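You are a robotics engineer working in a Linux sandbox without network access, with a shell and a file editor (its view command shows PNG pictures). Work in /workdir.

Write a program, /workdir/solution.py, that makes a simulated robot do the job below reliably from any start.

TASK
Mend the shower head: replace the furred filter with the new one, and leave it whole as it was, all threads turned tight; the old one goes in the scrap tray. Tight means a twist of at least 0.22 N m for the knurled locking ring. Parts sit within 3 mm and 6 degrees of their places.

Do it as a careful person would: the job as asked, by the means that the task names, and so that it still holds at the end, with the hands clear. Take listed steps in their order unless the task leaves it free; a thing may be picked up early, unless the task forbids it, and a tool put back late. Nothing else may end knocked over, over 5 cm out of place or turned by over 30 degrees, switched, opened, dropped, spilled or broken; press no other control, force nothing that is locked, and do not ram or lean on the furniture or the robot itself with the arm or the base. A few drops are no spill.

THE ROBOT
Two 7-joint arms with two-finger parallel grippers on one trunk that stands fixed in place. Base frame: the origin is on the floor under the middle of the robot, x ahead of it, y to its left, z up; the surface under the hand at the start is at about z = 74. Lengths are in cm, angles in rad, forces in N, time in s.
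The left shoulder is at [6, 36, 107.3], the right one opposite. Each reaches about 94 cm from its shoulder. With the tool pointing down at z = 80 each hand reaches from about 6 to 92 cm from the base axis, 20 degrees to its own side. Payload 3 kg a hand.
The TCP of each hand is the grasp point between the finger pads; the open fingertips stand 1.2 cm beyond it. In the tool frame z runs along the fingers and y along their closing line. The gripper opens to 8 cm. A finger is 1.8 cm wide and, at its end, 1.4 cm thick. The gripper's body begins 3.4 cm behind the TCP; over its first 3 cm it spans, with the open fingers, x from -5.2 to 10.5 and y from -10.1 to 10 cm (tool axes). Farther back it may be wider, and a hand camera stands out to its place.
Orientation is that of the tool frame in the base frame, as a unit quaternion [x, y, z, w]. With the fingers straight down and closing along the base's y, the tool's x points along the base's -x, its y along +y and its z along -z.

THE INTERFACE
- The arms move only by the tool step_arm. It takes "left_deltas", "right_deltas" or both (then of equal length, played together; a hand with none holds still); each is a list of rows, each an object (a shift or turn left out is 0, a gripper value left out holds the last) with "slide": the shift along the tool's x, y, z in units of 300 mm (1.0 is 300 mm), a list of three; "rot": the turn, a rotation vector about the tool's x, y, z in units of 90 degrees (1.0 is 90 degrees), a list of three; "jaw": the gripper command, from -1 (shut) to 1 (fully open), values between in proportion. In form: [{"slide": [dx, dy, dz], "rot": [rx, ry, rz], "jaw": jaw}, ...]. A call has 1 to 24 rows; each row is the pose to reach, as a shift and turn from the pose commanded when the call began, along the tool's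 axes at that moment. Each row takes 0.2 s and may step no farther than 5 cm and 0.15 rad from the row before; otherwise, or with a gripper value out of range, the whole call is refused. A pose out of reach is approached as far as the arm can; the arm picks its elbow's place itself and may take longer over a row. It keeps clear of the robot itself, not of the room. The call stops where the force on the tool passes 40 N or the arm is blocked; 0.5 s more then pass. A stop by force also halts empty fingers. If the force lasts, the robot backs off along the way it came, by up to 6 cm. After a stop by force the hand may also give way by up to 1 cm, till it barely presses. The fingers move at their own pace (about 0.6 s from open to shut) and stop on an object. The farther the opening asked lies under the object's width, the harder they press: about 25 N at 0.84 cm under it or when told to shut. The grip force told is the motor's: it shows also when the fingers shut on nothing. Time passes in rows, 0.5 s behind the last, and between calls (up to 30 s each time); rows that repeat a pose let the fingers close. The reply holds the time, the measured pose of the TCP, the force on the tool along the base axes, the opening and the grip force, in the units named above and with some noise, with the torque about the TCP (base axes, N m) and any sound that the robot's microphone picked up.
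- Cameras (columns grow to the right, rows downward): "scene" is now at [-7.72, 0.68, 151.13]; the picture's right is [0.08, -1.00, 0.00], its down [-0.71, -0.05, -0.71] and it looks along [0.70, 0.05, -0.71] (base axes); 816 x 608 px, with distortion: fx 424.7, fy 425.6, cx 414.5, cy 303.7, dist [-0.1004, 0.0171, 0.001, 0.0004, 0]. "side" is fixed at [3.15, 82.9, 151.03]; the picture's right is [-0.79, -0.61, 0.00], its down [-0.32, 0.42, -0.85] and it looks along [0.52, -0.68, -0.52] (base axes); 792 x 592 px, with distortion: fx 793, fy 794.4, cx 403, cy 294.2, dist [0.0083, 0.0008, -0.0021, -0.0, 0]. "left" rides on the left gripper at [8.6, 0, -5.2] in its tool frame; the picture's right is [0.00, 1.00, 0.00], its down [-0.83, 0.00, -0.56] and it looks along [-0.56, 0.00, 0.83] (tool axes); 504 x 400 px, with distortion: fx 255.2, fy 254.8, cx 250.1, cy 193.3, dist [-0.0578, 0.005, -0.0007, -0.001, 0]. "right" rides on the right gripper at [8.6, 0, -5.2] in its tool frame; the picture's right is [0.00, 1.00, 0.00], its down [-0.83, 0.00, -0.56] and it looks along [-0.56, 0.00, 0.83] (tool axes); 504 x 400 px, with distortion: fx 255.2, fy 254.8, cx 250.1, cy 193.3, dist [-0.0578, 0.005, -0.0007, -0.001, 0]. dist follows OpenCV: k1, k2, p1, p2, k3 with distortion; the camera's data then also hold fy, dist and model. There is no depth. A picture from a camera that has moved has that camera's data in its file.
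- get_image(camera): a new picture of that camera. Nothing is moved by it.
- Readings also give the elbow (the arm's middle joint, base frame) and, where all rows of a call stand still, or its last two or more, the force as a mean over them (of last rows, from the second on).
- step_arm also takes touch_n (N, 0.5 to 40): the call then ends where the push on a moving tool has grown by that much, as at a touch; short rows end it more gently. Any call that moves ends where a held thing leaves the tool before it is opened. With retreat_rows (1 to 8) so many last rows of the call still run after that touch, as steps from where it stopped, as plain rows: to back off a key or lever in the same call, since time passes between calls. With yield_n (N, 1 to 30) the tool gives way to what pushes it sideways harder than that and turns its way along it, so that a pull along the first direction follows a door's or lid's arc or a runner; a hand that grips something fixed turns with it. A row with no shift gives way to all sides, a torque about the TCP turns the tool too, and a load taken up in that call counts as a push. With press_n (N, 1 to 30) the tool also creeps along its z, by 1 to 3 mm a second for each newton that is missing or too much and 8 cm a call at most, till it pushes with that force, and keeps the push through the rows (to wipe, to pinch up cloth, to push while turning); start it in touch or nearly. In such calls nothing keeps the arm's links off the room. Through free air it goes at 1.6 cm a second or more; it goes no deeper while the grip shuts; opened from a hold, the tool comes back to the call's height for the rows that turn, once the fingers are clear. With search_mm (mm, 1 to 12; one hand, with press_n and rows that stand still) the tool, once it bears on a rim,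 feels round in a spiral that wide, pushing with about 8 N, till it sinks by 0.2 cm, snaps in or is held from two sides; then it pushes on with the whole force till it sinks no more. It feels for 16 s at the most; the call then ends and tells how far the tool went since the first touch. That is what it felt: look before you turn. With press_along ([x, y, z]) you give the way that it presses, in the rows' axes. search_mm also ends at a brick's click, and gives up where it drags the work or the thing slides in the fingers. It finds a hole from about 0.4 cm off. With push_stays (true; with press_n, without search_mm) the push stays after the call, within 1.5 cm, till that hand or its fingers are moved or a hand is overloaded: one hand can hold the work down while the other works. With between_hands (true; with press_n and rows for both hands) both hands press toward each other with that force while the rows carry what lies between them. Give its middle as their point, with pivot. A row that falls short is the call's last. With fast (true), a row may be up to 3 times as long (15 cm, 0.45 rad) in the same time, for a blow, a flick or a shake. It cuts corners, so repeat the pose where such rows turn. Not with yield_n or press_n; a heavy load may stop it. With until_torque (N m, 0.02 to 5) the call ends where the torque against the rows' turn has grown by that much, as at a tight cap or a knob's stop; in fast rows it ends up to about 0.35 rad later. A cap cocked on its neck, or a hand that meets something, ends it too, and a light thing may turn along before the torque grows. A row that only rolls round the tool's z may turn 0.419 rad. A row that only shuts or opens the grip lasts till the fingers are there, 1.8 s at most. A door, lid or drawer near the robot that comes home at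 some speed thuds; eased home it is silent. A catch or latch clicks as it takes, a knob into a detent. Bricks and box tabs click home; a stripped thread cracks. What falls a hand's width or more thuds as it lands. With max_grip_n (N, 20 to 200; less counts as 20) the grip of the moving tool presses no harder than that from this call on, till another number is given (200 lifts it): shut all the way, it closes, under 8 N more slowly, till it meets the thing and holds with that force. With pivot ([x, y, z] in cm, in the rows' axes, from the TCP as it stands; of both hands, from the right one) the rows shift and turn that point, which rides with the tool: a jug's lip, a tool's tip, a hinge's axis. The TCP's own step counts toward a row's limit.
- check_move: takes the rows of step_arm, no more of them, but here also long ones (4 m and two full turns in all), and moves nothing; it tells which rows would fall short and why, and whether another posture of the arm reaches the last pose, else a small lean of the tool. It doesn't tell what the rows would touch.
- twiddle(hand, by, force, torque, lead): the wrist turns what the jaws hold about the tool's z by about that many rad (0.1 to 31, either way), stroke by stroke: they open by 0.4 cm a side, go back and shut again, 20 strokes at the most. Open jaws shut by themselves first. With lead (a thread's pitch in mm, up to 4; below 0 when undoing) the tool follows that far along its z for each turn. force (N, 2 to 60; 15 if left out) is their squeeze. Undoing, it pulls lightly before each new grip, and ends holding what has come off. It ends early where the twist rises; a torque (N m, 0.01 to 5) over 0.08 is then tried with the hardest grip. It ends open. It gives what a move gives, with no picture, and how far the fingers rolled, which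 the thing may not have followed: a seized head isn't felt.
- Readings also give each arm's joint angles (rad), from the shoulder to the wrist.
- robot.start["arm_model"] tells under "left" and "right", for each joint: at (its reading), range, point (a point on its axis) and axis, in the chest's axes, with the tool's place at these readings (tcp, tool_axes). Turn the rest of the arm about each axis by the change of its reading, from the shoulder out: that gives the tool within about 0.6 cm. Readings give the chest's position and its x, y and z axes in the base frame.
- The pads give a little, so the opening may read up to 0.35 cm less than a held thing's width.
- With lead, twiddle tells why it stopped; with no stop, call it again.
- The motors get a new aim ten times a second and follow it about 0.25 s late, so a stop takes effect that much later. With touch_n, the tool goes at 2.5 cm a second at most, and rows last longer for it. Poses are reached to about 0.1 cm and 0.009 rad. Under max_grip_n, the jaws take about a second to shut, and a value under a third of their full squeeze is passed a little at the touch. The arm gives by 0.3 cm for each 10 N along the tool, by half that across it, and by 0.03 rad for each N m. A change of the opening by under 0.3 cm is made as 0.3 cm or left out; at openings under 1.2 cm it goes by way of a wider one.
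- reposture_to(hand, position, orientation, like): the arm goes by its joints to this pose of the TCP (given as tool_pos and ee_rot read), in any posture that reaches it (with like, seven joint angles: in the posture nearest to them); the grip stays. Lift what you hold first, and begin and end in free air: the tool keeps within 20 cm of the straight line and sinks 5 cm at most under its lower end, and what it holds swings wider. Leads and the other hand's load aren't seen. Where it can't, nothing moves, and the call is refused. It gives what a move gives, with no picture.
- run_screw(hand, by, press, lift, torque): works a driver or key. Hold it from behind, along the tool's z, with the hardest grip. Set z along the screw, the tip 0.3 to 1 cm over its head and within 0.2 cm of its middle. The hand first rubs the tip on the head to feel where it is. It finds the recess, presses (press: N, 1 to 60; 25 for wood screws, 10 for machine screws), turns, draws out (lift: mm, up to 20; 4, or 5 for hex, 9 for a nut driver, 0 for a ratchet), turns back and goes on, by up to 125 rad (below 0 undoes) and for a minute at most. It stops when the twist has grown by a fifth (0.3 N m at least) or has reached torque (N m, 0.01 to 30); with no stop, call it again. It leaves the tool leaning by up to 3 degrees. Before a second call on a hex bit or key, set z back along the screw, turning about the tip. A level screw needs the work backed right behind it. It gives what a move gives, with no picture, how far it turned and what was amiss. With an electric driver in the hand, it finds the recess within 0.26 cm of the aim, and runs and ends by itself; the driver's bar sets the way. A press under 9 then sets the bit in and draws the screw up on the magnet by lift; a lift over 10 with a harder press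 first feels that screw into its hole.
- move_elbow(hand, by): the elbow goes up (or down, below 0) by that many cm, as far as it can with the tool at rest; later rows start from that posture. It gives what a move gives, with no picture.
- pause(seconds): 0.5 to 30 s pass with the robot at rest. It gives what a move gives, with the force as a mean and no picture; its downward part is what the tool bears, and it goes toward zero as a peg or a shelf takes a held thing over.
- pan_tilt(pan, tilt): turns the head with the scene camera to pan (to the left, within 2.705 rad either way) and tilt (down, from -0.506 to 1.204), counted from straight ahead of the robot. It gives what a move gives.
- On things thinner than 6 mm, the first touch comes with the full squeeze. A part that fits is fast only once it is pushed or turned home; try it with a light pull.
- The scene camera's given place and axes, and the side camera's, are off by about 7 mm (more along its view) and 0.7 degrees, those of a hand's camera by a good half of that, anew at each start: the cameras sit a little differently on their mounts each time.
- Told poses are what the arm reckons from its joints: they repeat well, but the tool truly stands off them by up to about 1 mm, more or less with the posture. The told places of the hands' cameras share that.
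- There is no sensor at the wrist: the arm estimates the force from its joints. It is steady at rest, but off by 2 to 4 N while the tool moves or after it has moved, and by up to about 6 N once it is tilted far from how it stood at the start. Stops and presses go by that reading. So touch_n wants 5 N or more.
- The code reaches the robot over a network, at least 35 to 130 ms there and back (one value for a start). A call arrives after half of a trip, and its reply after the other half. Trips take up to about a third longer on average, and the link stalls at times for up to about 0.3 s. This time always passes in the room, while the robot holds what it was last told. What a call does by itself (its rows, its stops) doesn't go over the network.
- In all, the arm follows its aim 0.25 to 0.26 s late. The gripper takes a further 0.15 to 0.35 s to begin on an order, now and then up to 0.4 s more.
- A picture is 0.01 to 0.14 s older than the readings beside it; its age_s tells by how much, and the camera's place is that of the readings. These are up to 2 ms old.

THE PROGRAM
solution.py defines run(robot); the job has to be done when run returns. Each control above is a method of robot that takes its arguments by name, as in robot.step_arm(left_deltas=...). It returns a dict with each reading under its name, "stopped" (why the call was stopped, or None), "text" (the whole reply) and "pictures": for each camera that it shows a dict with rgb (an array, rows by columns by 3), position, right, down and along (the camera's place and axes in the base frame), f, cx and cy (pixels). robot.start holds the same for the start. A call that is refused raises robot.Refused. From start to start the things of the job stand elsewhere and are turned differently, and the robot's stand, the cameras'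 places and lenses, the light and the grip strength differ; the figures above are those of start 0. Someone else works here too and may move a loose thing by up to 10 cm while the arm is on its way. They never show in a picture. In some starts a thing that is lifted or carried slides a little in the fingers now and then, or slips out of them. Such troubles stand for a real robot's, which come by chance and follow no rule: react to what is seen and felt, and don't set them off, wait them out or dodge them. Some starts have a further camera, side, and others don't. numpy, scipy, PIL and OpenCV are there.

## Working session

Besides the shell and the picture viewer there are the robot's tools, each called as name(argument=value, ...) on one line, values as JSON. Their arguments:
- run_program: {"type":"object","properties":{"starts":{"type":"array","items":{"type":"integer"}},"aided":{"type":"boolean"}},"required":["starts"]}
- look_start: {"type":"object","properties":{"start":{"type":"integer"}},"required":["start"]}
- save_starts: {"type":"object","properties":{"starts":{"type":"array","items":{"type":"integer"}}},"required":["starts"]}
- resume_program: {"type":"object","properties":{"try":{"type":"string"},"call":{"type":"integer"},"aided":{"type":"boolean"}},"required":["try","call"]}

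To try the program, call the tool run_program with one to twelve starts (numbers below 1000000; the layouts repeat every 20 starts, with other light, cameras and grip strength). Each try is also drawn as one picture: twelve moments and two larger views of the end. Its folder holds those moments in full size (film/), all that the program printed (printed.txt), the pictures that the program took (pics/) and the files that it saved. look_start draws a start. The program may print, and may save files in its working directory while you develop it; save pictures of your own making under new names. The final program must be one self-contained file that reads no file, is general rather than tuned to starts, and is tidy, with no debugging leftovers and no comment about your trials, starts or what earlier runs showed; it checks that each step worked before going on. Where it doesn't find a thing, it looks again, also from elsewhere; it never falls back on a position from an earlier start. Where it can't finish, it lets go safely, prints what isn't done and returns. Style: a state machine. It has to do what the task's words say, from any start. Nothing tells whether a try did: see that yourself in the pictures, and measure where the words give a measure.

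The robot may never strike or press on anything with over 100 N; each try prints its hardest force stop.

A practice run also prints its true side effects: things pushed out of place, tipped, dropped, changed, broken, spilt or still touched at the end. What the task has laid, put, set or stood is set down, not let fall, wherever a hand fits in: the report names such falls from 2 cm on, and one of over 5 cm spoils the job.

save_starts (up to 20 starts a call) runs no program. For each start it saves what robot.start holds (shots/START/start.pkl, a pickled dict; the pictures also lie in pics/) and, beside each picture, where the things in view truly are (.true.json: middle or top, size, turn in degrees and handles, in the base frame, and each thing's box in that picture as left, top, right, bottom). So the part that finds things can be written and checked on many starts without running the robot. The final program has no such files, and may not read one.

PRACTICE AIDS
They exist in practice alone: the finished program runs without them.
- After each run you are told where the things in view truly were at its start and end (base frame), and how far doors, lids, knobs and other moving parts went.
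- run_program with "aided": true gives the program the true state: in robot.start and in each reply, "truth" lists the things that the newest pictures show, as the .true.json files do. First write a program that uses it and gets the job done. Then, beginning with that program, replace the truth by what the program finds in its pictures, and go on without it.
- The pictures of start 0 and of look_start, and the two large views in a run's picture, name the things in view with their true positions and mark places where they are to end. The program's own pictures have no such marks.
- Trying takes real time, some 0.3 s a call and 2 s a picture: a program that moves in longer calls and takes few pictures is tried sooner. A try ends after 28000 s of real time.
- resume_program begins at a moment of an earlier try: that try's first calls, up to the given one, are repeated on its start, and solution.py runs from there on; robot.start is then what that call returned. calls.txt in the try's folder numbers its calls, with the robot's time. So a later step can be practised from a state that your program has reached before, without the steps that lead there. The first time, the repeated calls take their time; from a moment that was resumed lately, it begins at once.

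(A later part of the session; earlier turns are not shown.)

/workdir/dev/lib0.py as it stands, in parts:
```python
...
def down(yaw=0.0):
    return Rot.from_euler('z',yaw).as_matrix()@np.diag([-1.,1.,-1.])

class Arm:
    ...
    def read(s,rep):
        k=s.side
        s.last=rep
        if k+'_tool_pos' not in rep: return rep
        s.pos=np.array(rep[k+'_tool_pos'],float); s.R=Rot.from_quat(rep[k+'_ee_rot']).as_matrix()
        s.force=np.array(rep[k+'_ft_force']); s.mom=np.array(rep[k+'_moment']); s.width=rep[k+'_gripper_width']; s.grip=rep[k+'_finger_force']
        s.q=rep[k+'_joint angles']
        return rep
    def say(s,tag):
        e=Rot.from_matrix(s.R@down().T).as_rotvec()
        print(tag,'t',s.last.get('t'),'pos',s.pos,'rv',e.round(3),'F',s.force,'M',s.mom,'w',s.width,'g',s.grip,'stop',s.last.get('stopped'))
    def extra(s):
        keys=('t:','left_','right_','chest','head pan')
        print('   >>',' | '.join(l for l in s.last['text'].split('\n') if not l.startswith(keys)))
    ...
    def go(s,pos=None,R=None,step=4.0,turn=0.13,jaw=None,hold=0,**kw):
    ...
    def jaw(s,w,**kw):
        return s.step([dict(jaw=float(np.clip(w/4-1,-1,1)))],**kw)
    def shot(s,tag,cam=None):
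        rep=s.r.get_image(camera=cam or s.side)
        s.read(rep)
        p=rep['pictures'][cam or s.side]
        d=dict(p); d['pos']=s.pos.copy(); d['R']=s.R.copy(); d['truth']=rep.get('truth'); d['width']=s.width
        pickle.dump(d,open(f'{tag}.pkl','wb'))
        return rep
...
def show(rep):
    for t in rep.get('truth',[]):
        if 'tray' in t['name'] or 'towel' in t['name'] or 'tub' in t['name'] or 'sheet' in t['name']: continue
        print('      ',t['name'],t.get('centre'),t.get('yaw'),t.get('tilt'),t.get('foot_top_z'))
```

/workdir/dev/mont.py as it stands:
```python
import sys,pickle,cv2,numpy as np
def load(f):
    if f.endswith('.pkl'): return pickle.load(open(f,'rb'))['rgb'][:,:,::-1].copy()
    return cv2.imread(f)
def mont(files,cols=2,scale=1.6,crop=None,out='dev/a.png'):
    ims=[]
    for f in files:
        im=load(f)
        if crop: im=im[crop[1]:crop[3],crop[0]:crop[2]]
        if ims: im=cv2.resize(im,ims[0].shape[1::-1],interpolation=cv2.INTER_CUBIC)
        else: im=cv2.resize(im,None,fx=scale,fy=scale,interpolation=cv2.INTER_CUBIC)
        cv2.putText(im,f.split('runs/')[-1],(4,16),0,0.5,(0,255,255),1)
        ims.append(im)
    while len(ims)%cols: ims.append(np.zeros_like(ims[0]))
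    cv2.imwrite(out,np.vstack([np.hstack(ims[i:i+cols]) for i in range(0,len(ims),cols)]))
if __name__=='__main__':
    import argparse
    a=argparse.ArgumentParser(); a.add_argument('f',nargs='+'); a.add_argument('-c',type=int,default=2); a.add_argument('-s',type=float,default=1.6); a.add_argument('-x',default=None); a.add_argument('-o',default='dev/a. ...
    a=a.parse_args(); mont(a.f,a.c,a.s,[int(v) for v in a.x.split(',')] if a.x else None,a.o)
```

View /workdir/dev/a.png

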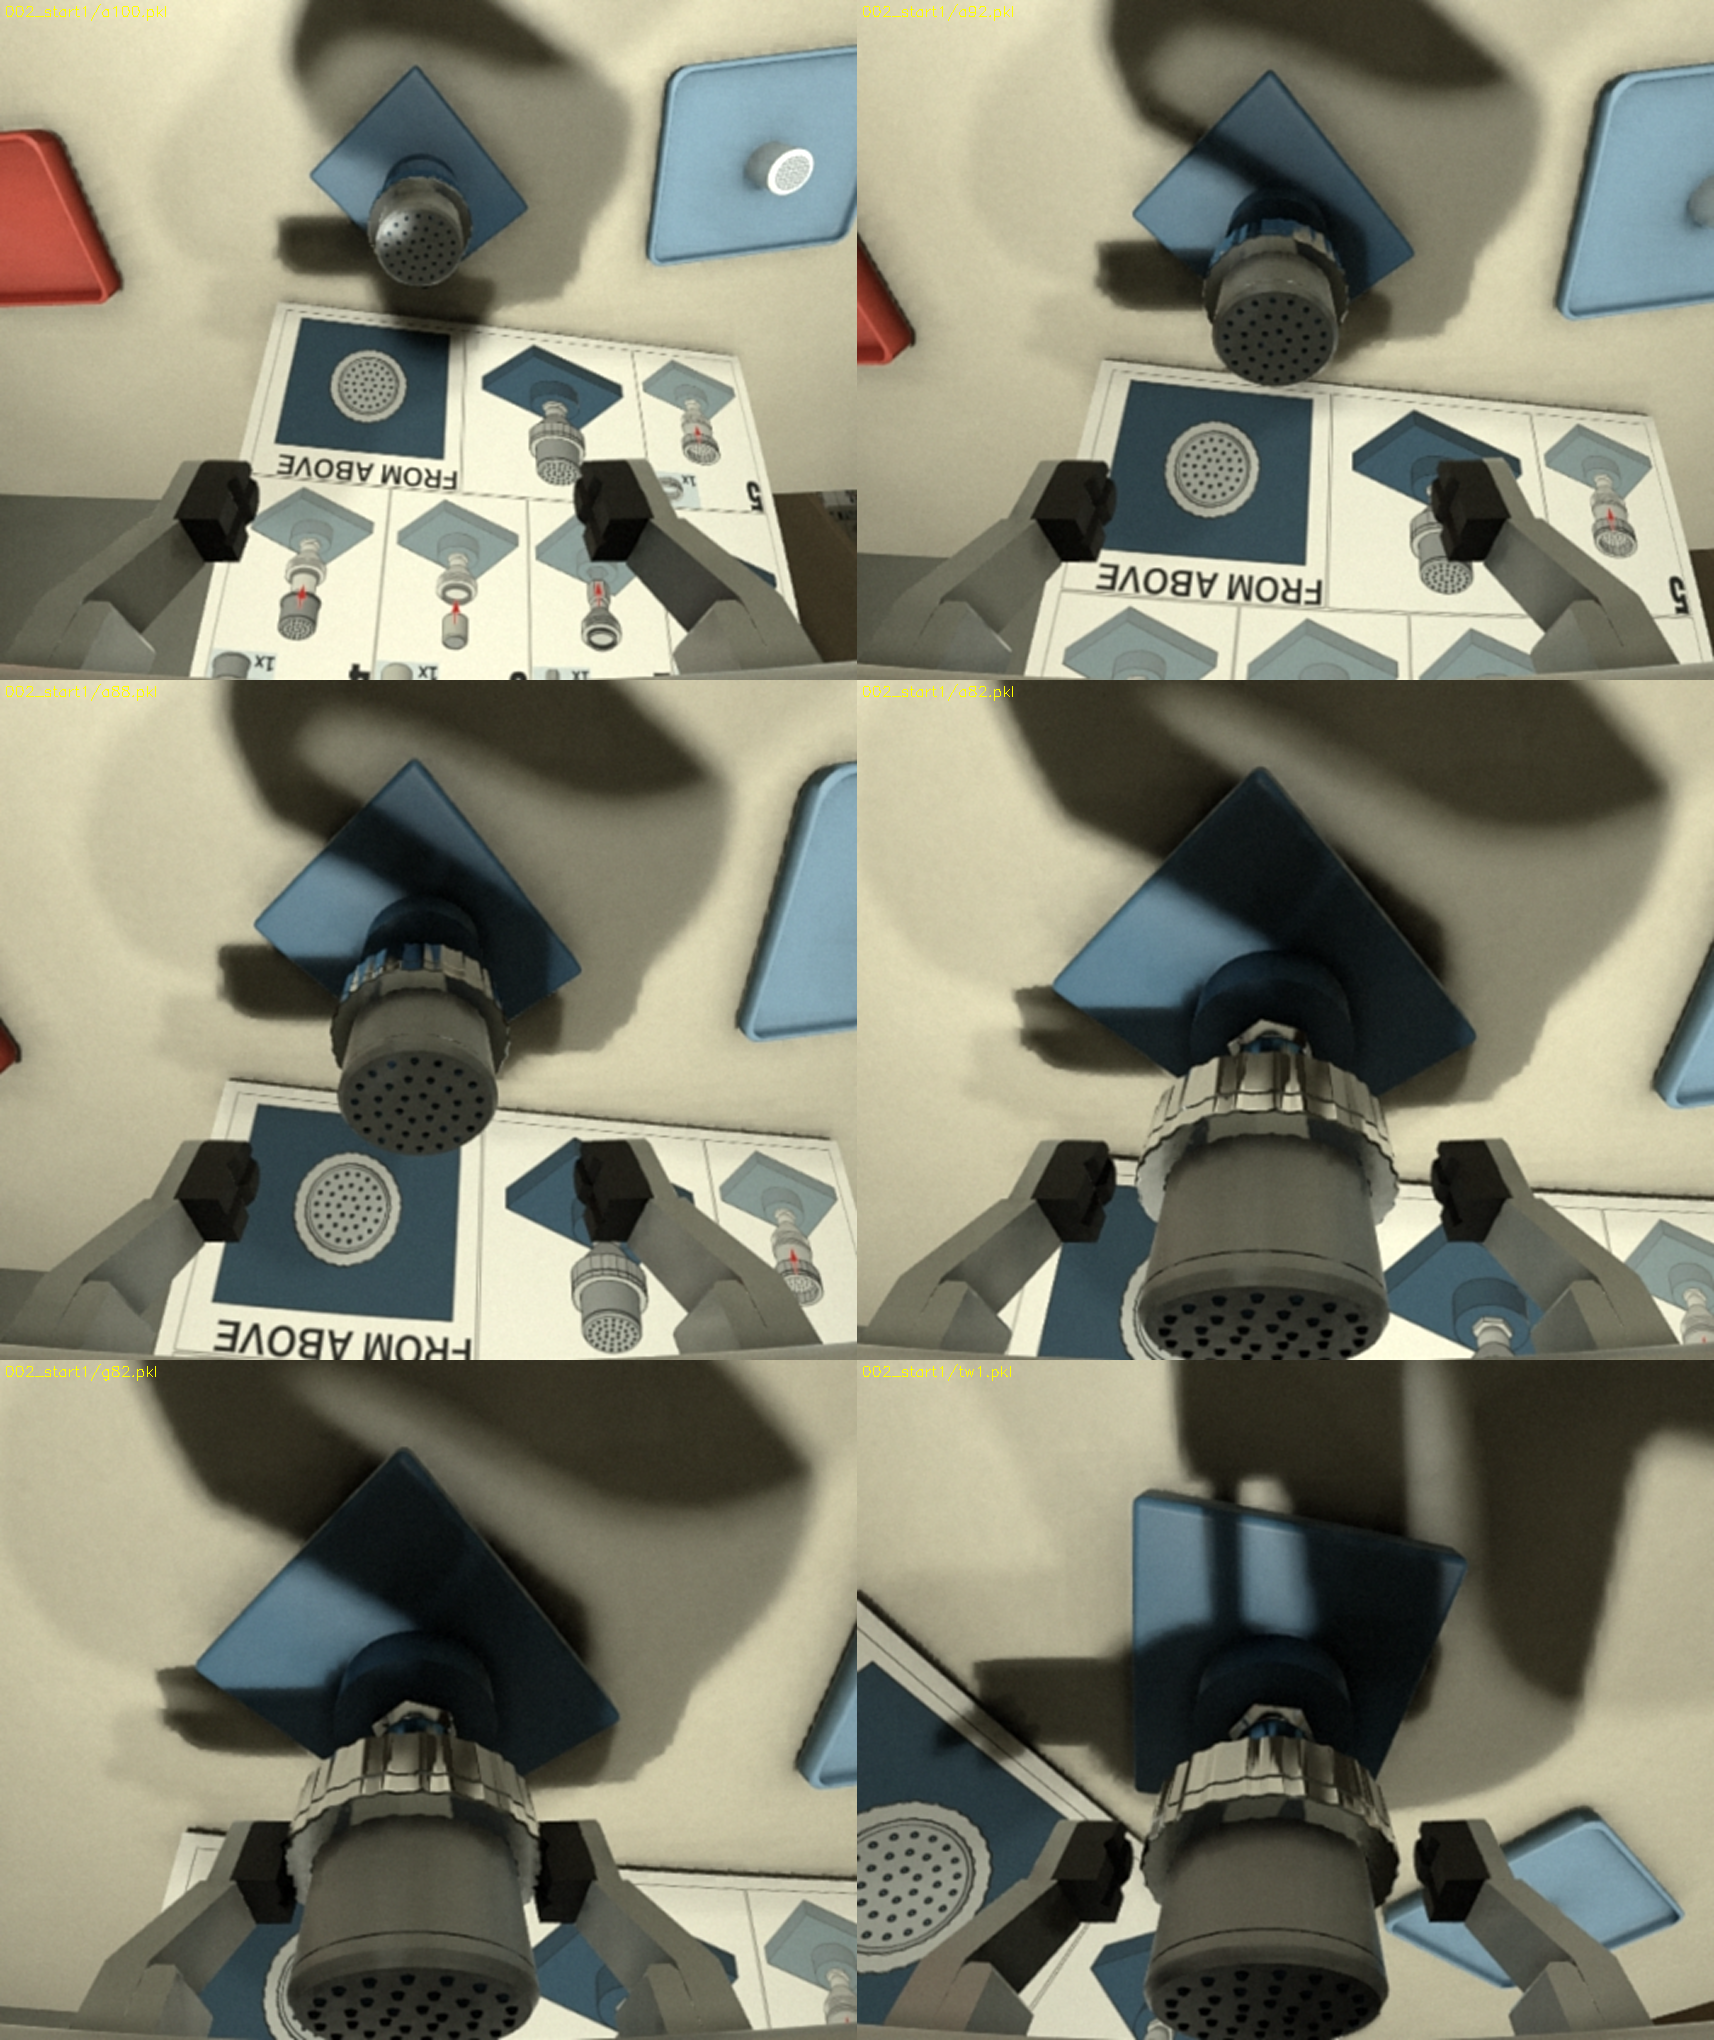

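View /workdir/dev/b.png

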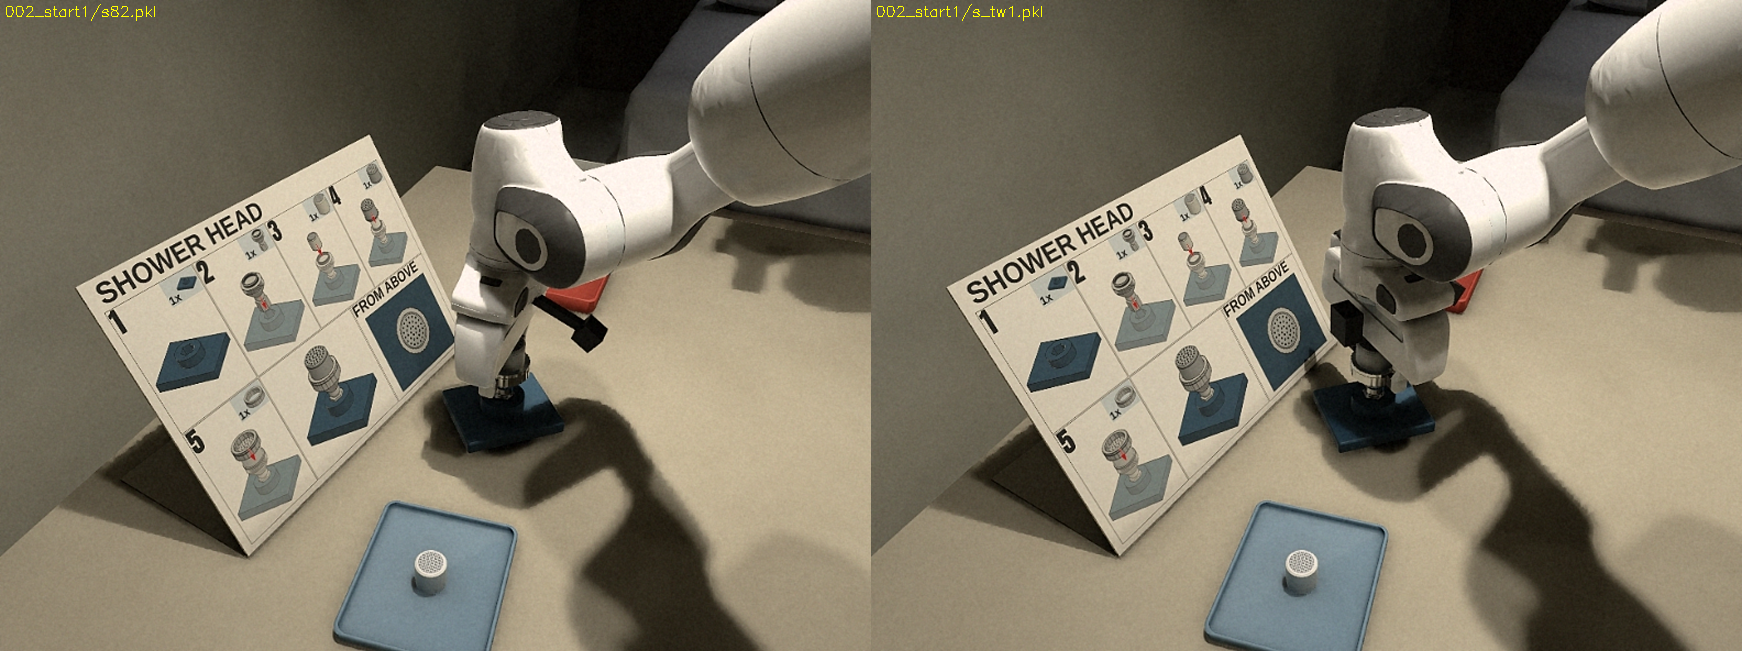

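```bash
cd /workdir; cat > dev/x2.py <<'E'
def run(robot):
    L=Arm(robot,'left'); Rr=Arm(robot,'right')
    c=np.array([68.8,4.0])
    for k in range(5):
        L.read(robot.twiddle(hand='left',by=-6.0,force=25,lead=-2.0)); L.say('tw'); L.extra()
        show(L.shot(f'tw{k}'))
        if L.grip>5: break
    p=L.pos.copy()
    L.go(p+[0,0,2.],step=0.5); L.say('up2'); show(L.shot('up2'))
    L.go(p+[0,0,7.],step=1); L.say('up7'); show(L.shot('up7'))
    L.go([c[0]-15,c[1]+10,88],down(0)); L.say('aside'); show(L.shot('aside'))
    L.go([c[0]-15,c[1]+10,76.5]); L.say('low');
    L.go([c[0]-15,c[1]+10,74.5],touch_n=5,step=0.3); L.say('touch'); L.extra(); show(L.shot('touch'))
    L.jaw(8); L.go(L.pos+[0,0,7]); show(L.shot('ring_down'))
    L.go([L.pos[0],L.pos[1],92]); L.shot('ring_down2')
    L.go([c[0],c[1],92]); show(L.shot('noring92'))
    L.go([c[0],c[1],84.2],step=2); show(L.shot('noring84'))
    L.jaw(0,max_grip_n=25); L.say('gripface'); show(L.shot('gface'))
    p=L.pos.copy()
    L.go(p+[0,0,2.],step=0.5); L.say('up2'); show(L.shot('fup2'))
    L.go(p+[0,0,7.],step=1); L.say('up7'); show(L.shot('fup7'))
    L.go([c[0]-17,c[1]-3,90],down(0)); L.say('aside'); show(L.shot('faside'))
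    L.go([c[0]-17,c[1]-3,77.5]); L.say('low');
    L.go([c[0]-17,c[1]-3,75],touch_n=5,step=0.3); L.say('touch'); L.extra(); show(L.shot('ftouch'))
    L.jaw(8); L.go(L.pos+[0,0,7]); show(L.shot('face_down'))
    L.go([L.pos[0],L.pos[1],92])
    L.go([c[0],c[1],92]); show(L.shot('noface92'))
    L.go([c[0],c[1],87],step=2); show(L.shot('noface87')); L.shot('s_noface','side')
    print(L.last['truth'])
E
cat dev/lib0.py dev/x2.py > solution.py
```

```text
(no output)
```

resume_program(try="002_start1", call=15, aided=true)

```text
start 1: the program ran to its end; ended at 227 s after 46 calls; force stops 1, the hardest at 46 N; side effects: none; picture: runs/003_start1/film.png
truly, at the start (base frame, cm): shower head holder middle [68.8, 4.0, 75.8], turned -139.0 degrees; shower head body middle [68.8, 4.0, 79.2], turned -139.0 degrees; new filter middle [66.8, 28.7, 75.8], turned -82.0 degrees; spray face middle [68.8, 4.0, 83.7], turned -139.0 degrees; knurled locking ring middle [68.8, 4.0, 81.9], turned -139.0 degrees; scrap tray top [70.7, -28.5, 74.4], turned -89.0 degrees; scrap tray middle [70.7, -28.5, 75.2], turned -89.0 degrees; spares tray middle [66.8, 28.7, 74.6], turned -82.0 degrees
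truly, at the end (base frame, cm): shower head holder middle [67.6, 6.5, 75.8], turned 28.0 degrees; shower head body middle [67.6, 6.5, 79.2], turned 28.0 degrees; new filter middle [66.8, 28.7, 75.8], turned -82.0 degrees; spray face middle [67.5, 6.6, 83.7], turned 31.0 degrees; knurled locking ring middle [67.6, 6.5, 82.5], turned 82.0 degrees; scrap tray top [70.7, -28.5, 74.4], turned -89.0 degrees; shower head leaflet middle [90.7, 11.3, 87.3], turned -98.0 degrees; spares tray middle [66.8, 28.7, 74.6], turned -82.0 degrees; scrap tray middle [70.7, -28.5, 75.2], turned -89.0 degrees; guest towel middle [69.4, -53.5, 76.4], its own corners [[57.7, -49.5, 74.7], [59.3, -59.9, 74.7], [80.0, -59.9, 76.5], [81.9, -47.6, 78.9]], 26% lying open; laundry tub middle [69.5, -53.7, 77.2], turned -90.0 degrees
82.0, 85.4]
       knurled locking ring [67.6, 6.5, 82.5] 82.0 0 [81.7, 83.4]
       shower head leaflet [90.7, 11.3, 87.3] -98.0 0 [74.0, 100.5]
       shower head holder [67.6, 6.5, 75.8] 28.0 0 [74.0, 77.6]
       shower head body [67.6, 6.5, 79.2] 28.0 0 [75.8, 82.6]
       new filter [66.8, 28.7, 75.8] -82.0 0 [74.4, 77.2]
       spray face [67.5, 6.6, 83.7] 31.0 0 [82.0, 85.4]
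       knurled locking ring [67.6, 6.5, 82.5] 82.0 0 [81.7, 83.4]
       shower head leaflet [90.7, 11.3, 87.3] -98.0 0 [74.0, 100.5]
       shower head holder [67.6, 6.5, 75.8] 28.0 0 [74.0, 77.6]
       shower head body [67.6, 6.5, 79.2] 28.0 0 [75.8, 82.6]
       new filter [66.8, 28.7, 75.8] -82.0 0 [74.4, 77.2]
       spray face [67.5, 6.6, 83.7] 31.0 0 [82.0, 85.4]
       knurled locking ring [67.6, 6.5, 82.5] 82.0 0 [81.7, 83.4]
       shower head leaflet [90.7, 11.3, 87.3] -98.0 0 [74.0, 100.5]
[{'name': 'shower head holder', 'centre': [67.6, 6.5, 75.8], 'size': [12.0, 10.0, 3.6], 'yaw': 28.0, 'tilt': 0, 'foot_top_z': [74.0, 77.6]}, {'name': 'shower head body', 'centre': [67.6, 6.5, 79.2], 'size': [4.9, 4.9, 6.8], 'yaw': 28.0, 'tilt': 0, 'foot_top_z': [75.8, 82.6]}, {'name': 'new filter', 'centre': [66.8, 28.7, 75.8], 'size': [3.0, 3.0, 2.8], 'yaw': -82.0, 'tilt': 0, 'foot_top_z': [74.4, 77.2]}, {'name': 'spray face', 'centre': [67.5, 6.6, 83.7], 'size': [4.9, 4.9, 3.4], 'yaw': 31.0, 'tilt': 0, 'foot_top_z': [82.0, 85.4]}, {'name': 'knurled locking ring', 'centre': [67.6, 6.5, 82.5], 'size': [5.8, 5.8, 1.7], 'yaw': 82.0, 'tilt': 0, 'foot_top_z': [81.7, 83.4]}, {'name': 'scrap tray', 'top': [70.7, -28.5, 74.4], 'size': [14.2, 12.2], 'yaw': -89.0}, {'name': 'shower head leaflet', 'centre': [90.7, 11.3, 87.3], 'size': [42.0, 19.3, 26.5], 'yaw': -98.0, 'tilt': 0, 'foot_top_z': [74.0, 100.5]}, {'name': 'spares tray', 'centre': [66.8, 28.7, 74.6], 'size': [16.0, 14.0, 1.2], 'yaw': -82.0, 'tilt': 0, 'foot_top_z': [74.0, 75.2]}, {'name': 'scrap tray', 'centre': [70.7, -28.5, 75.2], 'size': [15.0, 13.0, 2.5], 'yaw': -89.0, 'tilt': 0, 'foot_top_z': [74.0, 76.5]}, {'name': 'guest towel', 'centre': [69.4, -53.5, 76.4], 'corners': [[59.3, -59.9, 74.7], [81.3, -59.6, 77.2], [81.9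, -47.6, 78.9], [57.1, -49.1, 76.3]], 'top_z': 80.2, 'own_corners': [[57.7, -49.5, 74.7], [59.3, -59.9, 74.7], [80.0, -59.9, 76.5], [81.9, -47.6, 78.9]], 'lies_open': 0.26}, {'name': 'laundry tub', 'centre': [69.5, -53.7, 77.2], 'size': [13.5, 26.0, 6.5], 'yaw': -90.0, 'tilt': 0, 'foot_top_z': [74.0, 80.5]}]
```

```bash
cd /workdir; grep -v "leaflet\|new filter" runs/003_start1/printed.txt | cut -c1-260 | head -75
```

```text
tw t 65.0 pos [68.73  3.97 83.07] rv [0.012 0.004 0.632] F [-1.1  0.4  0.1] M [-0.19 -0.34 -0.3 ] w 7.11 g 0.2 stop None
   >> fingers rolled: -6.004 | strokes: 3
       shower head holder [68.8, 4.0, 75.8] -139.0 0 [74.0, 77.6]
       shower head body [68.8, 4.0, 79.2] -135.0 0 [75.8, 82.6]
       spray face [68.8, 4.0, 83.7] -135.0 0 [82.0, 85.4]
       knurled locking ring [68.8, 4.0, 82.2] 18.0 0 [81.4, 83.1]
tw t 99.9 pos [68.69  3.94 83.2 ] rv [0.008 0.008 0.354] F [-0.2  0.5  0. ] M [-0.02 -0.08 -0.22] w 7.1 g 0.1 stop None
   >> fingers rolled: -6.004 | strokes: 3
       shower head holder [68.8, 4.0, 75.8] -139.0 0 [74.0, 77.6]
       shower head body [68.8, 4.0, 79.2] -135.0 0 [75.8, 82.6]
       spray face [68.7, 4.0, 83.7] -135.0 0 [82.0, 85.4]
       knurled locking ring [68.8, 4.0, 82.4] 3.0 0 [81.5, 83.2]
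tw t 149.7 pos [68.63  3.96 83.4 ] rv [-0.002  0.014 -0.766] F [-0.8  2.  -1.3] M [-0.33 -0.29 -0.14] w 7.08 g 0.0 stop it turns too hard, or the strokes slip, at about 0.82 N m
   >> fingers rolled: -4.8 | strokes: 5 | stopped: it turns too hard, or the strokes slip, at about 0.82 N m
       shower head holder [69.0, 3.7, 75.8] -113.0 0 [74.0, 77.6]
       shower head body [69.0, 3.7, 79.2] -113.0 0 [75.8, 82.6]
       spray face [69.0, 3.8, 83.7] -112.0 0 [82.0, 85.4]
       knurled locking ring [69.0, 3.7, 82.5] -81.0 0 [81.7, 83.4]
tw t 191.8 pos [68.9   3.3  83.56] rv [-0.009  0.009 -1.197] F [0.3 0.8 0.6] M [-0.37 -0.12 -0.09] w 0.0 g 28.4 stop the grip shut on nothing
   >> fingers rolled: -3.386 | strokes: 4 | stopped: the grip shut on nothing
       shower head holder [67.6, 6.5, 75.8] 28.0 0 [74.0, 77.6]
       shower head body [67.6, 6.6, 79.3] 28.0 3 [75.7, 82.8]
       spray face [67.5, 6.9, 83.8] 32.0 3 [81.9, 85.6]
       knurled locking ring [67.5, 6.8, 82.6] 82.0 3 [81.5, 83.6]
up2 t 193.4 pos [68.9   3.37 85.48] rv [-0.009  0.011 -1.197] F [-2.1  0.8 -1.9] M [-0.1  -0.2  -0.21] w 0.0 g 28.2 stop None
       shower head holder [67.6, 6.5, 75.8] 28.0 0 [74.0, 77.6]
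       shower head body [67.6, 6.5, 79.2] 28.0 0 [75.8, 82.6]
       spray face [67.6, 6.4, 83.7] 32.0 0 [82.0, 85.4]
       knurled locking ring [67.6, 6.4, 82.5] 82.0 0 [81.7, 83.4]
up7 t 195.3 pos [68.86  3.28 90.55] rv [-0.009  0.011 -1.197] F [-0.9  1.  -0.8] M [-0.33 -0.17 -0.16] w 0.0 g 28.2 stop None
       shower head holder [67.6, 6.5, 75.8] 28.0 0 [74.0, 77.6]
       shower head body [67.6, 6.5, 79.2] 28.0 0 [75.8, 82.6]
       spray face [67.6, 6.4, 83.7] 32.0 0 [82.0, 85.4]
       knurled locking ring [67.6, 6.4, 82.5] 82.0 0 [81.7, 83.4]
aside t 198.0 pos [53.86 14.01 87.98] rv [-0.002 -0.006  0.002] F [ 0.7 -1.3  1.8] M [-0.04 -0.16 -0.32] w 0.0 g 28.4 stop None
       shower head holder [67.6, 6.5, 75.8] 28.0 0 [74.0, 77.6]
       shower head body [67.6, 6.5, 79.2] 28.0 0 [75.8, 82.6]
       spray face [67.6, 6.4, 83.7] 32.0 0 [82.0, 85.4]
       knurled locking ring [67.6, 6.4, 82.5] 82.0 0 [81.7, 83.4]
low t 199.4 pos [53.71 14.04 76.59] rv [ 0.    -0.004 -0.002] F [0.2 0.6 1.3] M [-0.37 -0.16 -0.2 ] w 0.0 g 28.5 stop None
touch t 201.3 pos [53.72 13.96 75.19] rv [ 0.    -0.004 -0.002] F [0.5 0.3 1.5] M [-0.04 -0.07 -0.18] w 0.0 g 27.8 stop stopped in row 6 (left hand): the force on the tool changed by as much as was asked; the commanded pose now lies on the row's line, as far a
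   >> left joints allow a turn about the tool's z of: [4.887, -2.443] | stopped in row 6 (left hand): the force on the tool changed by as much as was asked; the commanded pose now lies on the row's line, as far along as the tool got
       shower head holder [67.6, 6.5, 75.8] 28.0 0 [74.0, 77.6]
       shower head body [67.6, 6.5, 79.2] 28.0 0 [75.8, 82.6]
       spray face [67.6, 6.4, 83.7] 32.0 0 [82.0, 85.4]
       knurled locking ring [67.6, 6.4, 82.5] 82.0 0 [81.7, 83.4]
       shower head holder [67.6, 6.5, 75.8] 28.0 0 [74.0, 77.6]
       shower head body [67.6, 6.5, 79.2] 28.0 0 [75.8, 82.6]
       spray face [67.6, 6.4, 83.7] 32.0 0 [82.0, 85.4]
       knurled locking ring [67.6, 6.4, 82.5] 82.0 0 [81.7, 83.4]
       shower head holder [67.6, 6.5, 75.8] 28.0 0 [74.0, 77.6]
       shower head body [67.6, 6.5, 79.2] 28.0 0 [75.8, 82.6]
       spray face [67.6, 6.4, 83.7] 32.0 0 [82.0, 85.4]
       knurled locking ring [67.6, 6.4, 82.5] 82.0 0 [81.7, 83.4]
       shower head holder [67.6, 6.5, 75.8] 28.0 0 [74.0, 77.6]
       shower head body [67.7, 6.5, 79.2] 28.0 2 [75.7, 82.7]
       spray face [67.8, 6.5, 83.7] 32.0 2 [81.9, 85.5]
       knurled locking ring [67.8, 6.5, 82.5] 82.0 2 [81.5, 83.5]
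gripface t 210.2 pos [69.36  4.53 86.4 ] rv [ 0.054 -0.006  0.008] F [-0.8 -0.2  2.5] M [ 0.02 -0.39  0.1 ] w 5.66 g 0.0 stop stopped in row 1 (left hand): the force on the tool passed its limit at 46 N (the readings are from after the stop); the commanded pos
       shower head holder [67.6, 6.5, 75.8] 28.0 0 [74.0, 77.6]
       shower head body [67.6, 6.6, 79.2] 28.0 1 [75.8, 82.7]
       spray face [67.5, 6.8, 83.7] 31.0 1 [82.0, 85.5]
       knurled locking ring [67.5, 6.7, 82.5] 82.0 1 [81.6, 83.5]
up2 t 212.1 pos [69.33  4.53 88.4 ] rv [ 0.042 -0.008  0.008] F [-1.2  1.  -2.3] M [-0.3  -0.31 -0.05] w 6.29 g 0.1 stop None
       shower head holder [67.6, 6.5, 75.8] 28.0 0 [74.0, 77.6]
       shower head body [67.6, 6.5, 79.2] 28.0 0 [75.8, 82.6]
       spray face [67.5, 6.6, 83.7] 31.0 0 [82.0, 85.4]
       knurled locking ring [67.6, 6.5, 82.5] 82.0 0 [81.7, 83.4]
up7 t 214.0 pos [69.3   4.51 93.3 ] rv [ 0.042 -0.008  0.008] F [ 0.3 -1.1 -1.4] M [-0.12 -0.18 -0.18] w 6.29 g 0.1 stop None
       shower head holder [67.6, 6.5, 75.8] 28.0 0 [74.0, 77.6]
       shower head body [67.6, 6.5, 79.2] 28.0 0 [75.8, 82.6]
       spray face [67.5, 6.6, 83.7] 31.0 0 [82.0, 85.4]
       knurled locking ring [67.6, 6.5, 82.5] 82.0 0 [81.7, 83.4]
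aside t 215.9 pos [51.81  1.03 90.09] rv [-0.004  0.     0.002] F [0.2 0.4 0.9] M [ 0.02 -0.19 -0.24] w 6.29 g 0.1 stop None
       shower head holder [67.6, 6.5, 75.8] 28.0 0 [74.0, 77.6]
```

```bash
cd /workdir; R=runs/003_start1; python3 dev/mont.py $R/tw0.pkl $R/tw1.pkl $R/tw2.pkl $R/tw3.pkl -s 1.8; cat $R/calls.txt | head -30
```

```text
1 2.4 s step_arm
2 4.6 s step_arm
3 4.7 s get_image
4 5.9 s step_arm
5 6.0 s get_image
6 7.0 s step_arm
7 7.1 s get_image
8 8.5 s step_arm
9 8.6 s get_image
10 8.7 s get_image
11 10.3 s step_arm
12 10.4 s get_image
13 30.2 s twiddle
14 30.3 s get_image
15 30.4 s get_image
16 65.0 s twiddle
17 65.1 s get_image
18 99.9 s twiddle
19 100.0 s get_image
20 149.7 s twiddle
21 149.8 s get_image
22 191.8 s twiddle
23 191.9 s get_image
24 193.4 s step_arm
25 193.5 s get_image
26 195.3 s step_arm
27 195.4 s get_image
28 198.0 s step_arm
29 198.1 s get_image
30 199.4 s step_arm
```

View /workdir/dev/a.png

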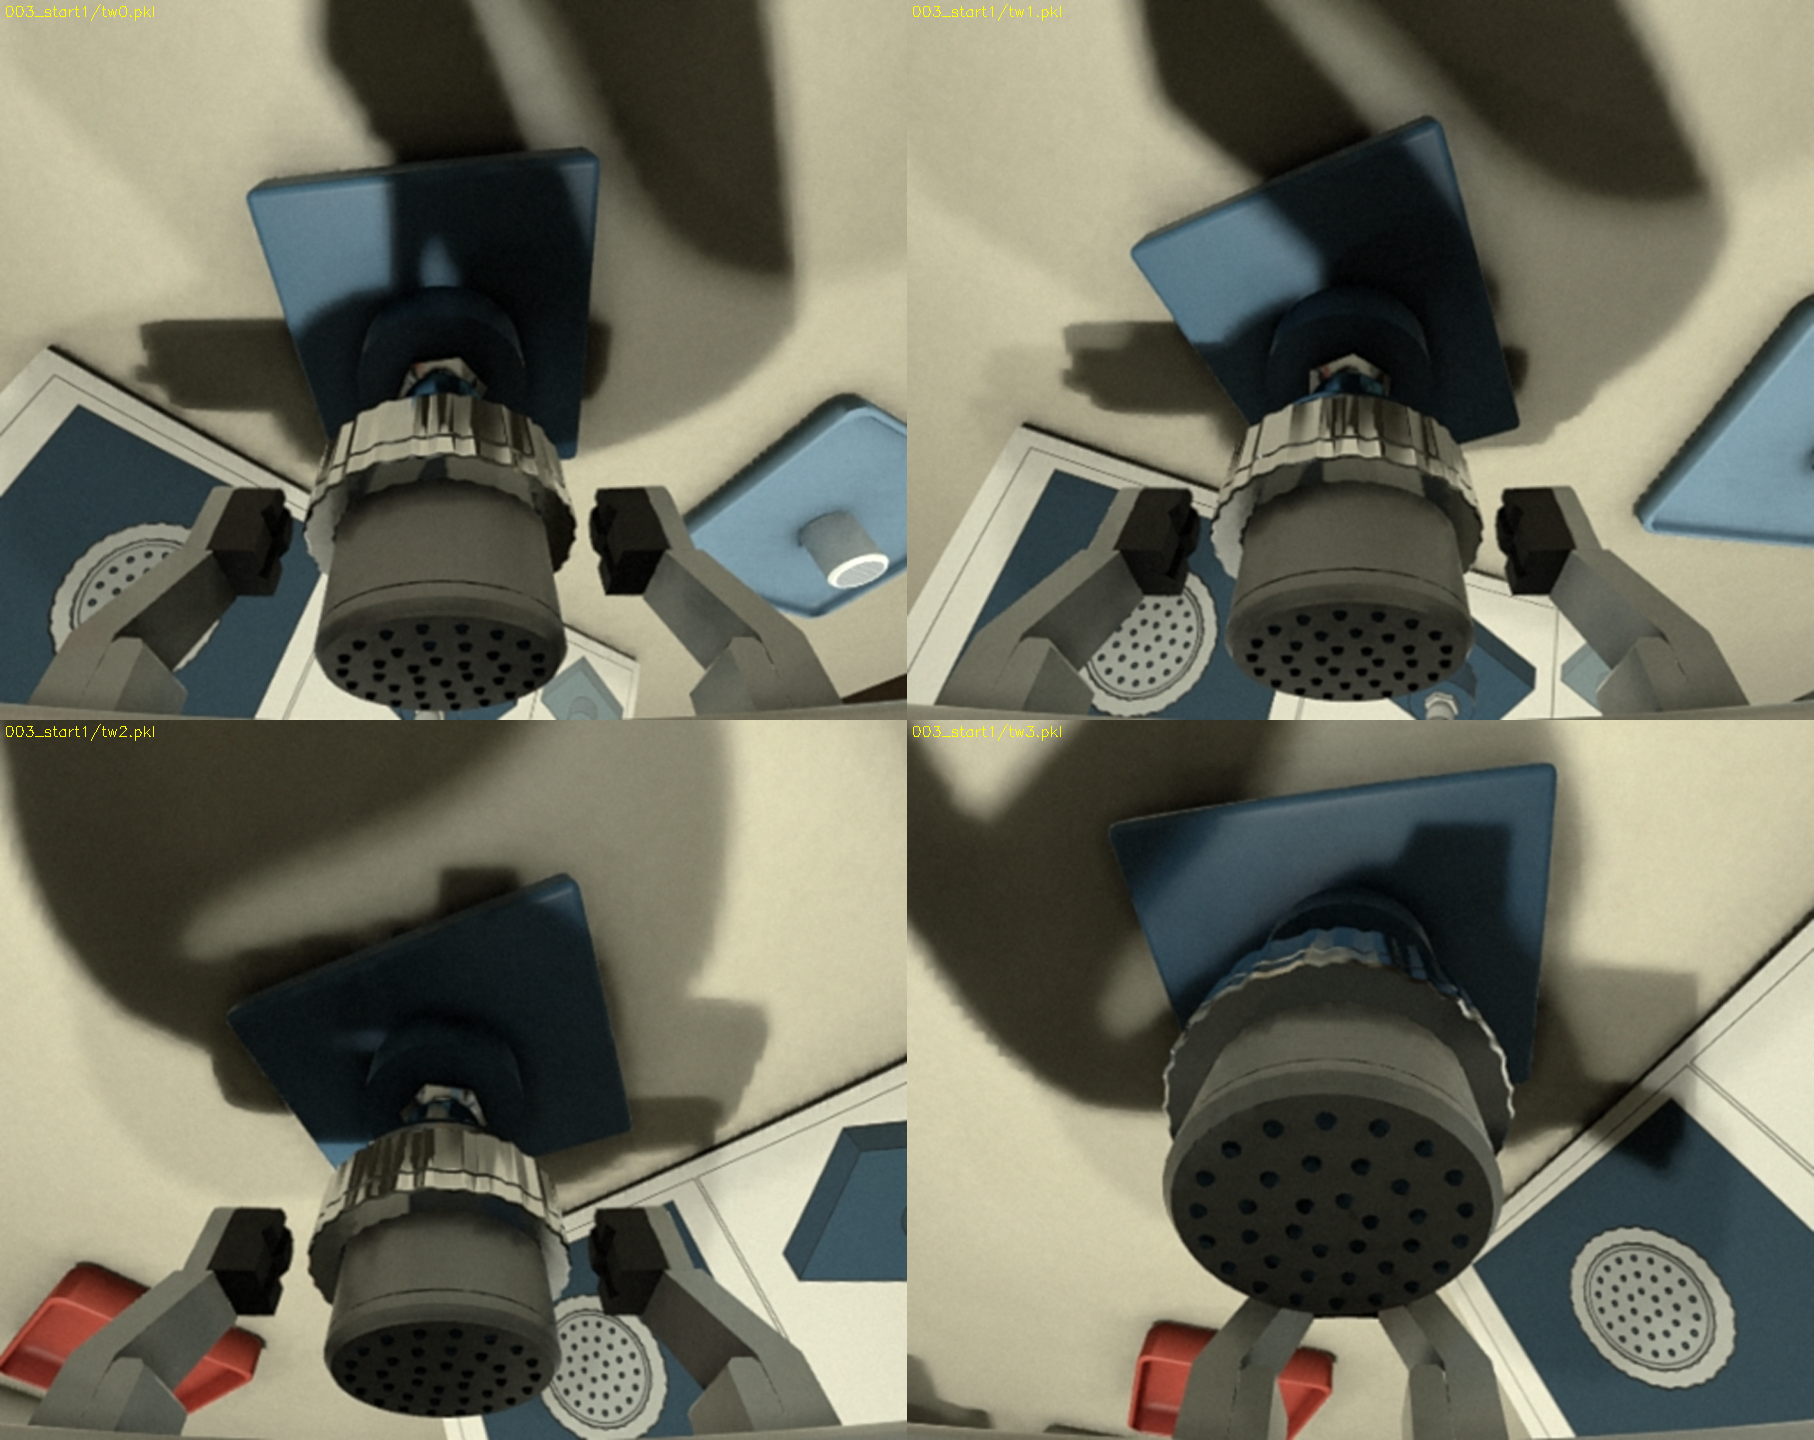

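```bash
cd /workdir; cat >> dev/lib0.py <<'E'
def brief(rep):
    out=[]
    for t in rep.get('truth',[]):
        n=t['name']
        if 'tray' in n or 'towel' in n or 'tub' in n or 'leaflet' in n: continue
        if n=='new filter' and t['centre'][2]<76: continue
        out.append(f"{n.split()[-1] if 'filter' not in n else n[:3]} {t['centre']} y{t['yaw']:.0f} t{t['tilt']}")
    print('      ',' | '.join(out))
E
cat > dev/x3.py <<'E'
def run(robot):
    L=Arm(robot,'left')
    c=np.array([68.8,4.0])
    z=83.1
    yaw=-1.0
    L.go([c[0],c[1],z],down(yaw),turn=0.14); L.go([c[0],c[1],z],down(yaw)); L.say('start')
    for s in range(3):
        L.jaw(0,max_grip_n=25); L.say('grip')
        for k in range(6):
            yaw+=0.35; z+=0.35/6.283*0.2
            L.go([c[0],c[1],z],down(yaw),until_torque=0.3); L.say('turn'); 
            stop=L.last['stopped']
            brief(L.shot(f't{s}_{k}'))
            if stop: break
        p=L.pos.copy()
        L.go(p+[0,0,0.6],step=0.3,hold=2); L.say('pull'); brief(L.shot(f'p{s}'))
        L.go(p,step=0.3)
        if stop: break
        L.jaw(7.2); yaw=-1.0
        L.go([c[0],c[1],z],down(yaw),turn=0.14); L.go([c[0],c[1],z],down(yaw)); brief(L.shot(f'o{s}'))
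E
cat dev/lib0.py dev/x3.py > solution.py
```

```text
(no output)
```

resume_program(try="003_start1", call=19, aided=true)

```text
start 1: the program ran to its end; ended at 160 s after 62 calls; force stops 0; side effects: none; picture: runs/004_start1/film.png
truly, at the start (base frame, cm): shower head holder middle [68.8, 4.0, 75.8], turned -139.0 degrees; shower head body middle [68.8, 4.0, 79.2], turned -139.0 degrees; new filter middle [66.8, 28.7, 75.8], turned -82.0 degrees; spray face middle [68.8, 4.0, 83.7], turned -139.0 degrees; knurled locking ring middle [68.8, 4.0, 81.9], turned -139.0 degrees; scrap tray top [70.7, -28.5, 74.4], turned -89.0 degrees; scrap tray middle [70.7, -28.5, 75.2], turned -89.0 degrees; spares tray middle [66.8, 28.7, 74.6], turned -82.0 degrees
truly, at the end (base frame, cm): shower head holder middle [68.8, 4.0, 75.8], turned -139.0 degrees; shower head body middle [68.7, 4.0, 79.2], turned -139.0 degrees; new filter middle [66.8, 28.7, 75.8], turned -82.0 degrees; spray face middle [68.7, 4.0, 83.7], turned -144.0 degrees; knurled locking ring middle [68.7, 4.0, 82.5], turned 6.0 degrees; scrap tray top [70.7, -28.5, 74.4], turned -89.0 degrees; shower head leaflet middle [90.7, 11.3, 87.3], turned -98.0 degrees; spares tray middle [66.8, 28.7, 74.6], turned -82.0 degrees; scrap tray middle [70.7, -28.5, 75.2], turned -89.0 degrees; guest towel middle [69.4, -53.5, 76.4], its own corners [[57.7, -49.5, 74.7], [59.3, -59.9, 74.7], [80.0, -59.9, 76.5], [81.9, -47.6, 78.9]], 26% lying open; laundry tub middle [69.5, -53.7, 77.2], turned -90.0 degrees
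 F [-1.5  1.6 -0.8] M [-0.26 -0.2  -0.13] w 5.75 g 21.0 stop None
       holder [68.8, 4.0, 75.8] y-139 t0 | body [68.8, 3.9, 79.2] y-138 t2 | face [68.8, 3.8, 83.7] y-138 t2 | ring [68.9, 3.8, 82.8] y-118 t1
       holder [68.8, 4.0, 75.8] y-139 t0 | body [68.8, 4.0, 79.2] y-138 t0 | face [68.8, 3.9, 83.7] y-138 t0 | ring [68.8, 3.9, 82.5] y-117 t0
grip t 143.2 pos [68.81  4.   83.21] rv [-0.002  0.    -0.994] F [-1.7 -0.6 -0.6] M [-0.06 -0.32 -0.19] w 5.75 g 22.3 stop None
turn t 144.4 pos [68.79  4.02 83.22] rv [ 0.     0.004 -0.654] F [-1.6  0.4  0. ] M [-0.13 -0.16 -0.05] w 5.75 g 21.8 stop None
       holder [68.8, 4.0, 75.8] y-139 t0 | body [68.8, 4.0, 79.2] y-138 t0 | face [68.9, 4.0, 83.7] y-138 t0 | ring [68.9, 4.0, 82.5] y-97 t0
turn t 145.7 pos [68.78  3.99 83.35] rv [ 0.002 -0.004 -0.299] F [-0.3  0.5 -1.1] M [-0.19 -0.15 -0.09] w 5.75 g 22.0 stop None
       holder [68.8, 4.0, 75.8] y-139 t0 | body [68.8, 4.0, 79.2] y-138 t1 | face [69.0, 4.1, 83.7] y-138 t1 | ring [68.9, 4.0, 82.6] y-77 t0
turn t 147.2 pos [68.8   3.96 83.23] rv [ 0.    -0.002  0.05 ] F [-2.6  0.4  1.2] M [-0.21 -0.12  0.03] w 5.75 g 22.6 stop None
       holder [68.8, 4.0, 75.8] y-139 t0 | body [68.8, 4.0, 79.2] y-139 t1 | face [69.0, 4.0, 83.7] y-138 t1 | ring [68.9, 4.0, 82.6] y-57 t0
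turn t 148.5 pos [68.82  3.98 83.25] rv [-0.002  0.002  0.399] F [-1.1  0.1 -0.7] M [-0.29 -0.2  -0.21] w 5.75 g 22.0 stop None
       holder [68.8, 4.0, 75.8] y-139 t0 | body [68.8, 4.0, 79.2] y-138 t1 | face [69.0, 4.0, 83.7] y-138 t1 | ring [68.9, 4.0, 82.6] y-37 t0
turn t 149.9 pos [68.81  4.06 83.28] rv [0.004 0.002 0.754] F [0.3 0.4 0.3] M [-0.13 -0.19 -0.2 ] w 5.75 g 21.8 stop None
       holder [68.8, 4.0, 75.8] y-139 t0 | body [68.8, 4.0, 79.2] y-139 t1 | face [69.0, 4.1, 83.7] y-138 t1 | ring [68.9, 4.1, 82.6] y-17 t0
turn t 151.2 pos [68.82  4.01 83.3 ] rv [ 0.    -0.002  1.101] F [-2.1  0.7  1.6] M [-0.14 -0.28 -0.23] w 5.75 g 22.5 stop None
       holder [68.8, 4.0, 75.8] y-139 t0 | body [68.8, 4.0, 79.2] y-139 t1 | face [68.9, 4.1, 83.7] y-138 t1 | ring [68.9, 4.0, 82.6] y3 t0
pull t 152.7 pos [68.81  4.01 83.88] rv [ 0.    -0.002  1.098] F [-1.3  0.3 -2.4] M [-0.02 -0.35 -0.21] w 5.75 g 22.0 stop None
       holder [68.8, 4.0, 75.8] y-139 t0 | body [68.8, 4.0, 79.2] y-139 t0 | face [68.8, 4.0, 83.7] y-138 t0 | ring [68.9, 4.0, 83.2] y3 t0
       holder [68.8, 4.0, 75.8] y-139 t0 | body [68.7, 4.0, 79.2] y-139 t0 | face [68.7, 4.0, 83.7] y-144 t0 | ring [68.7, 4.0, 82.5] y6 t0
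```

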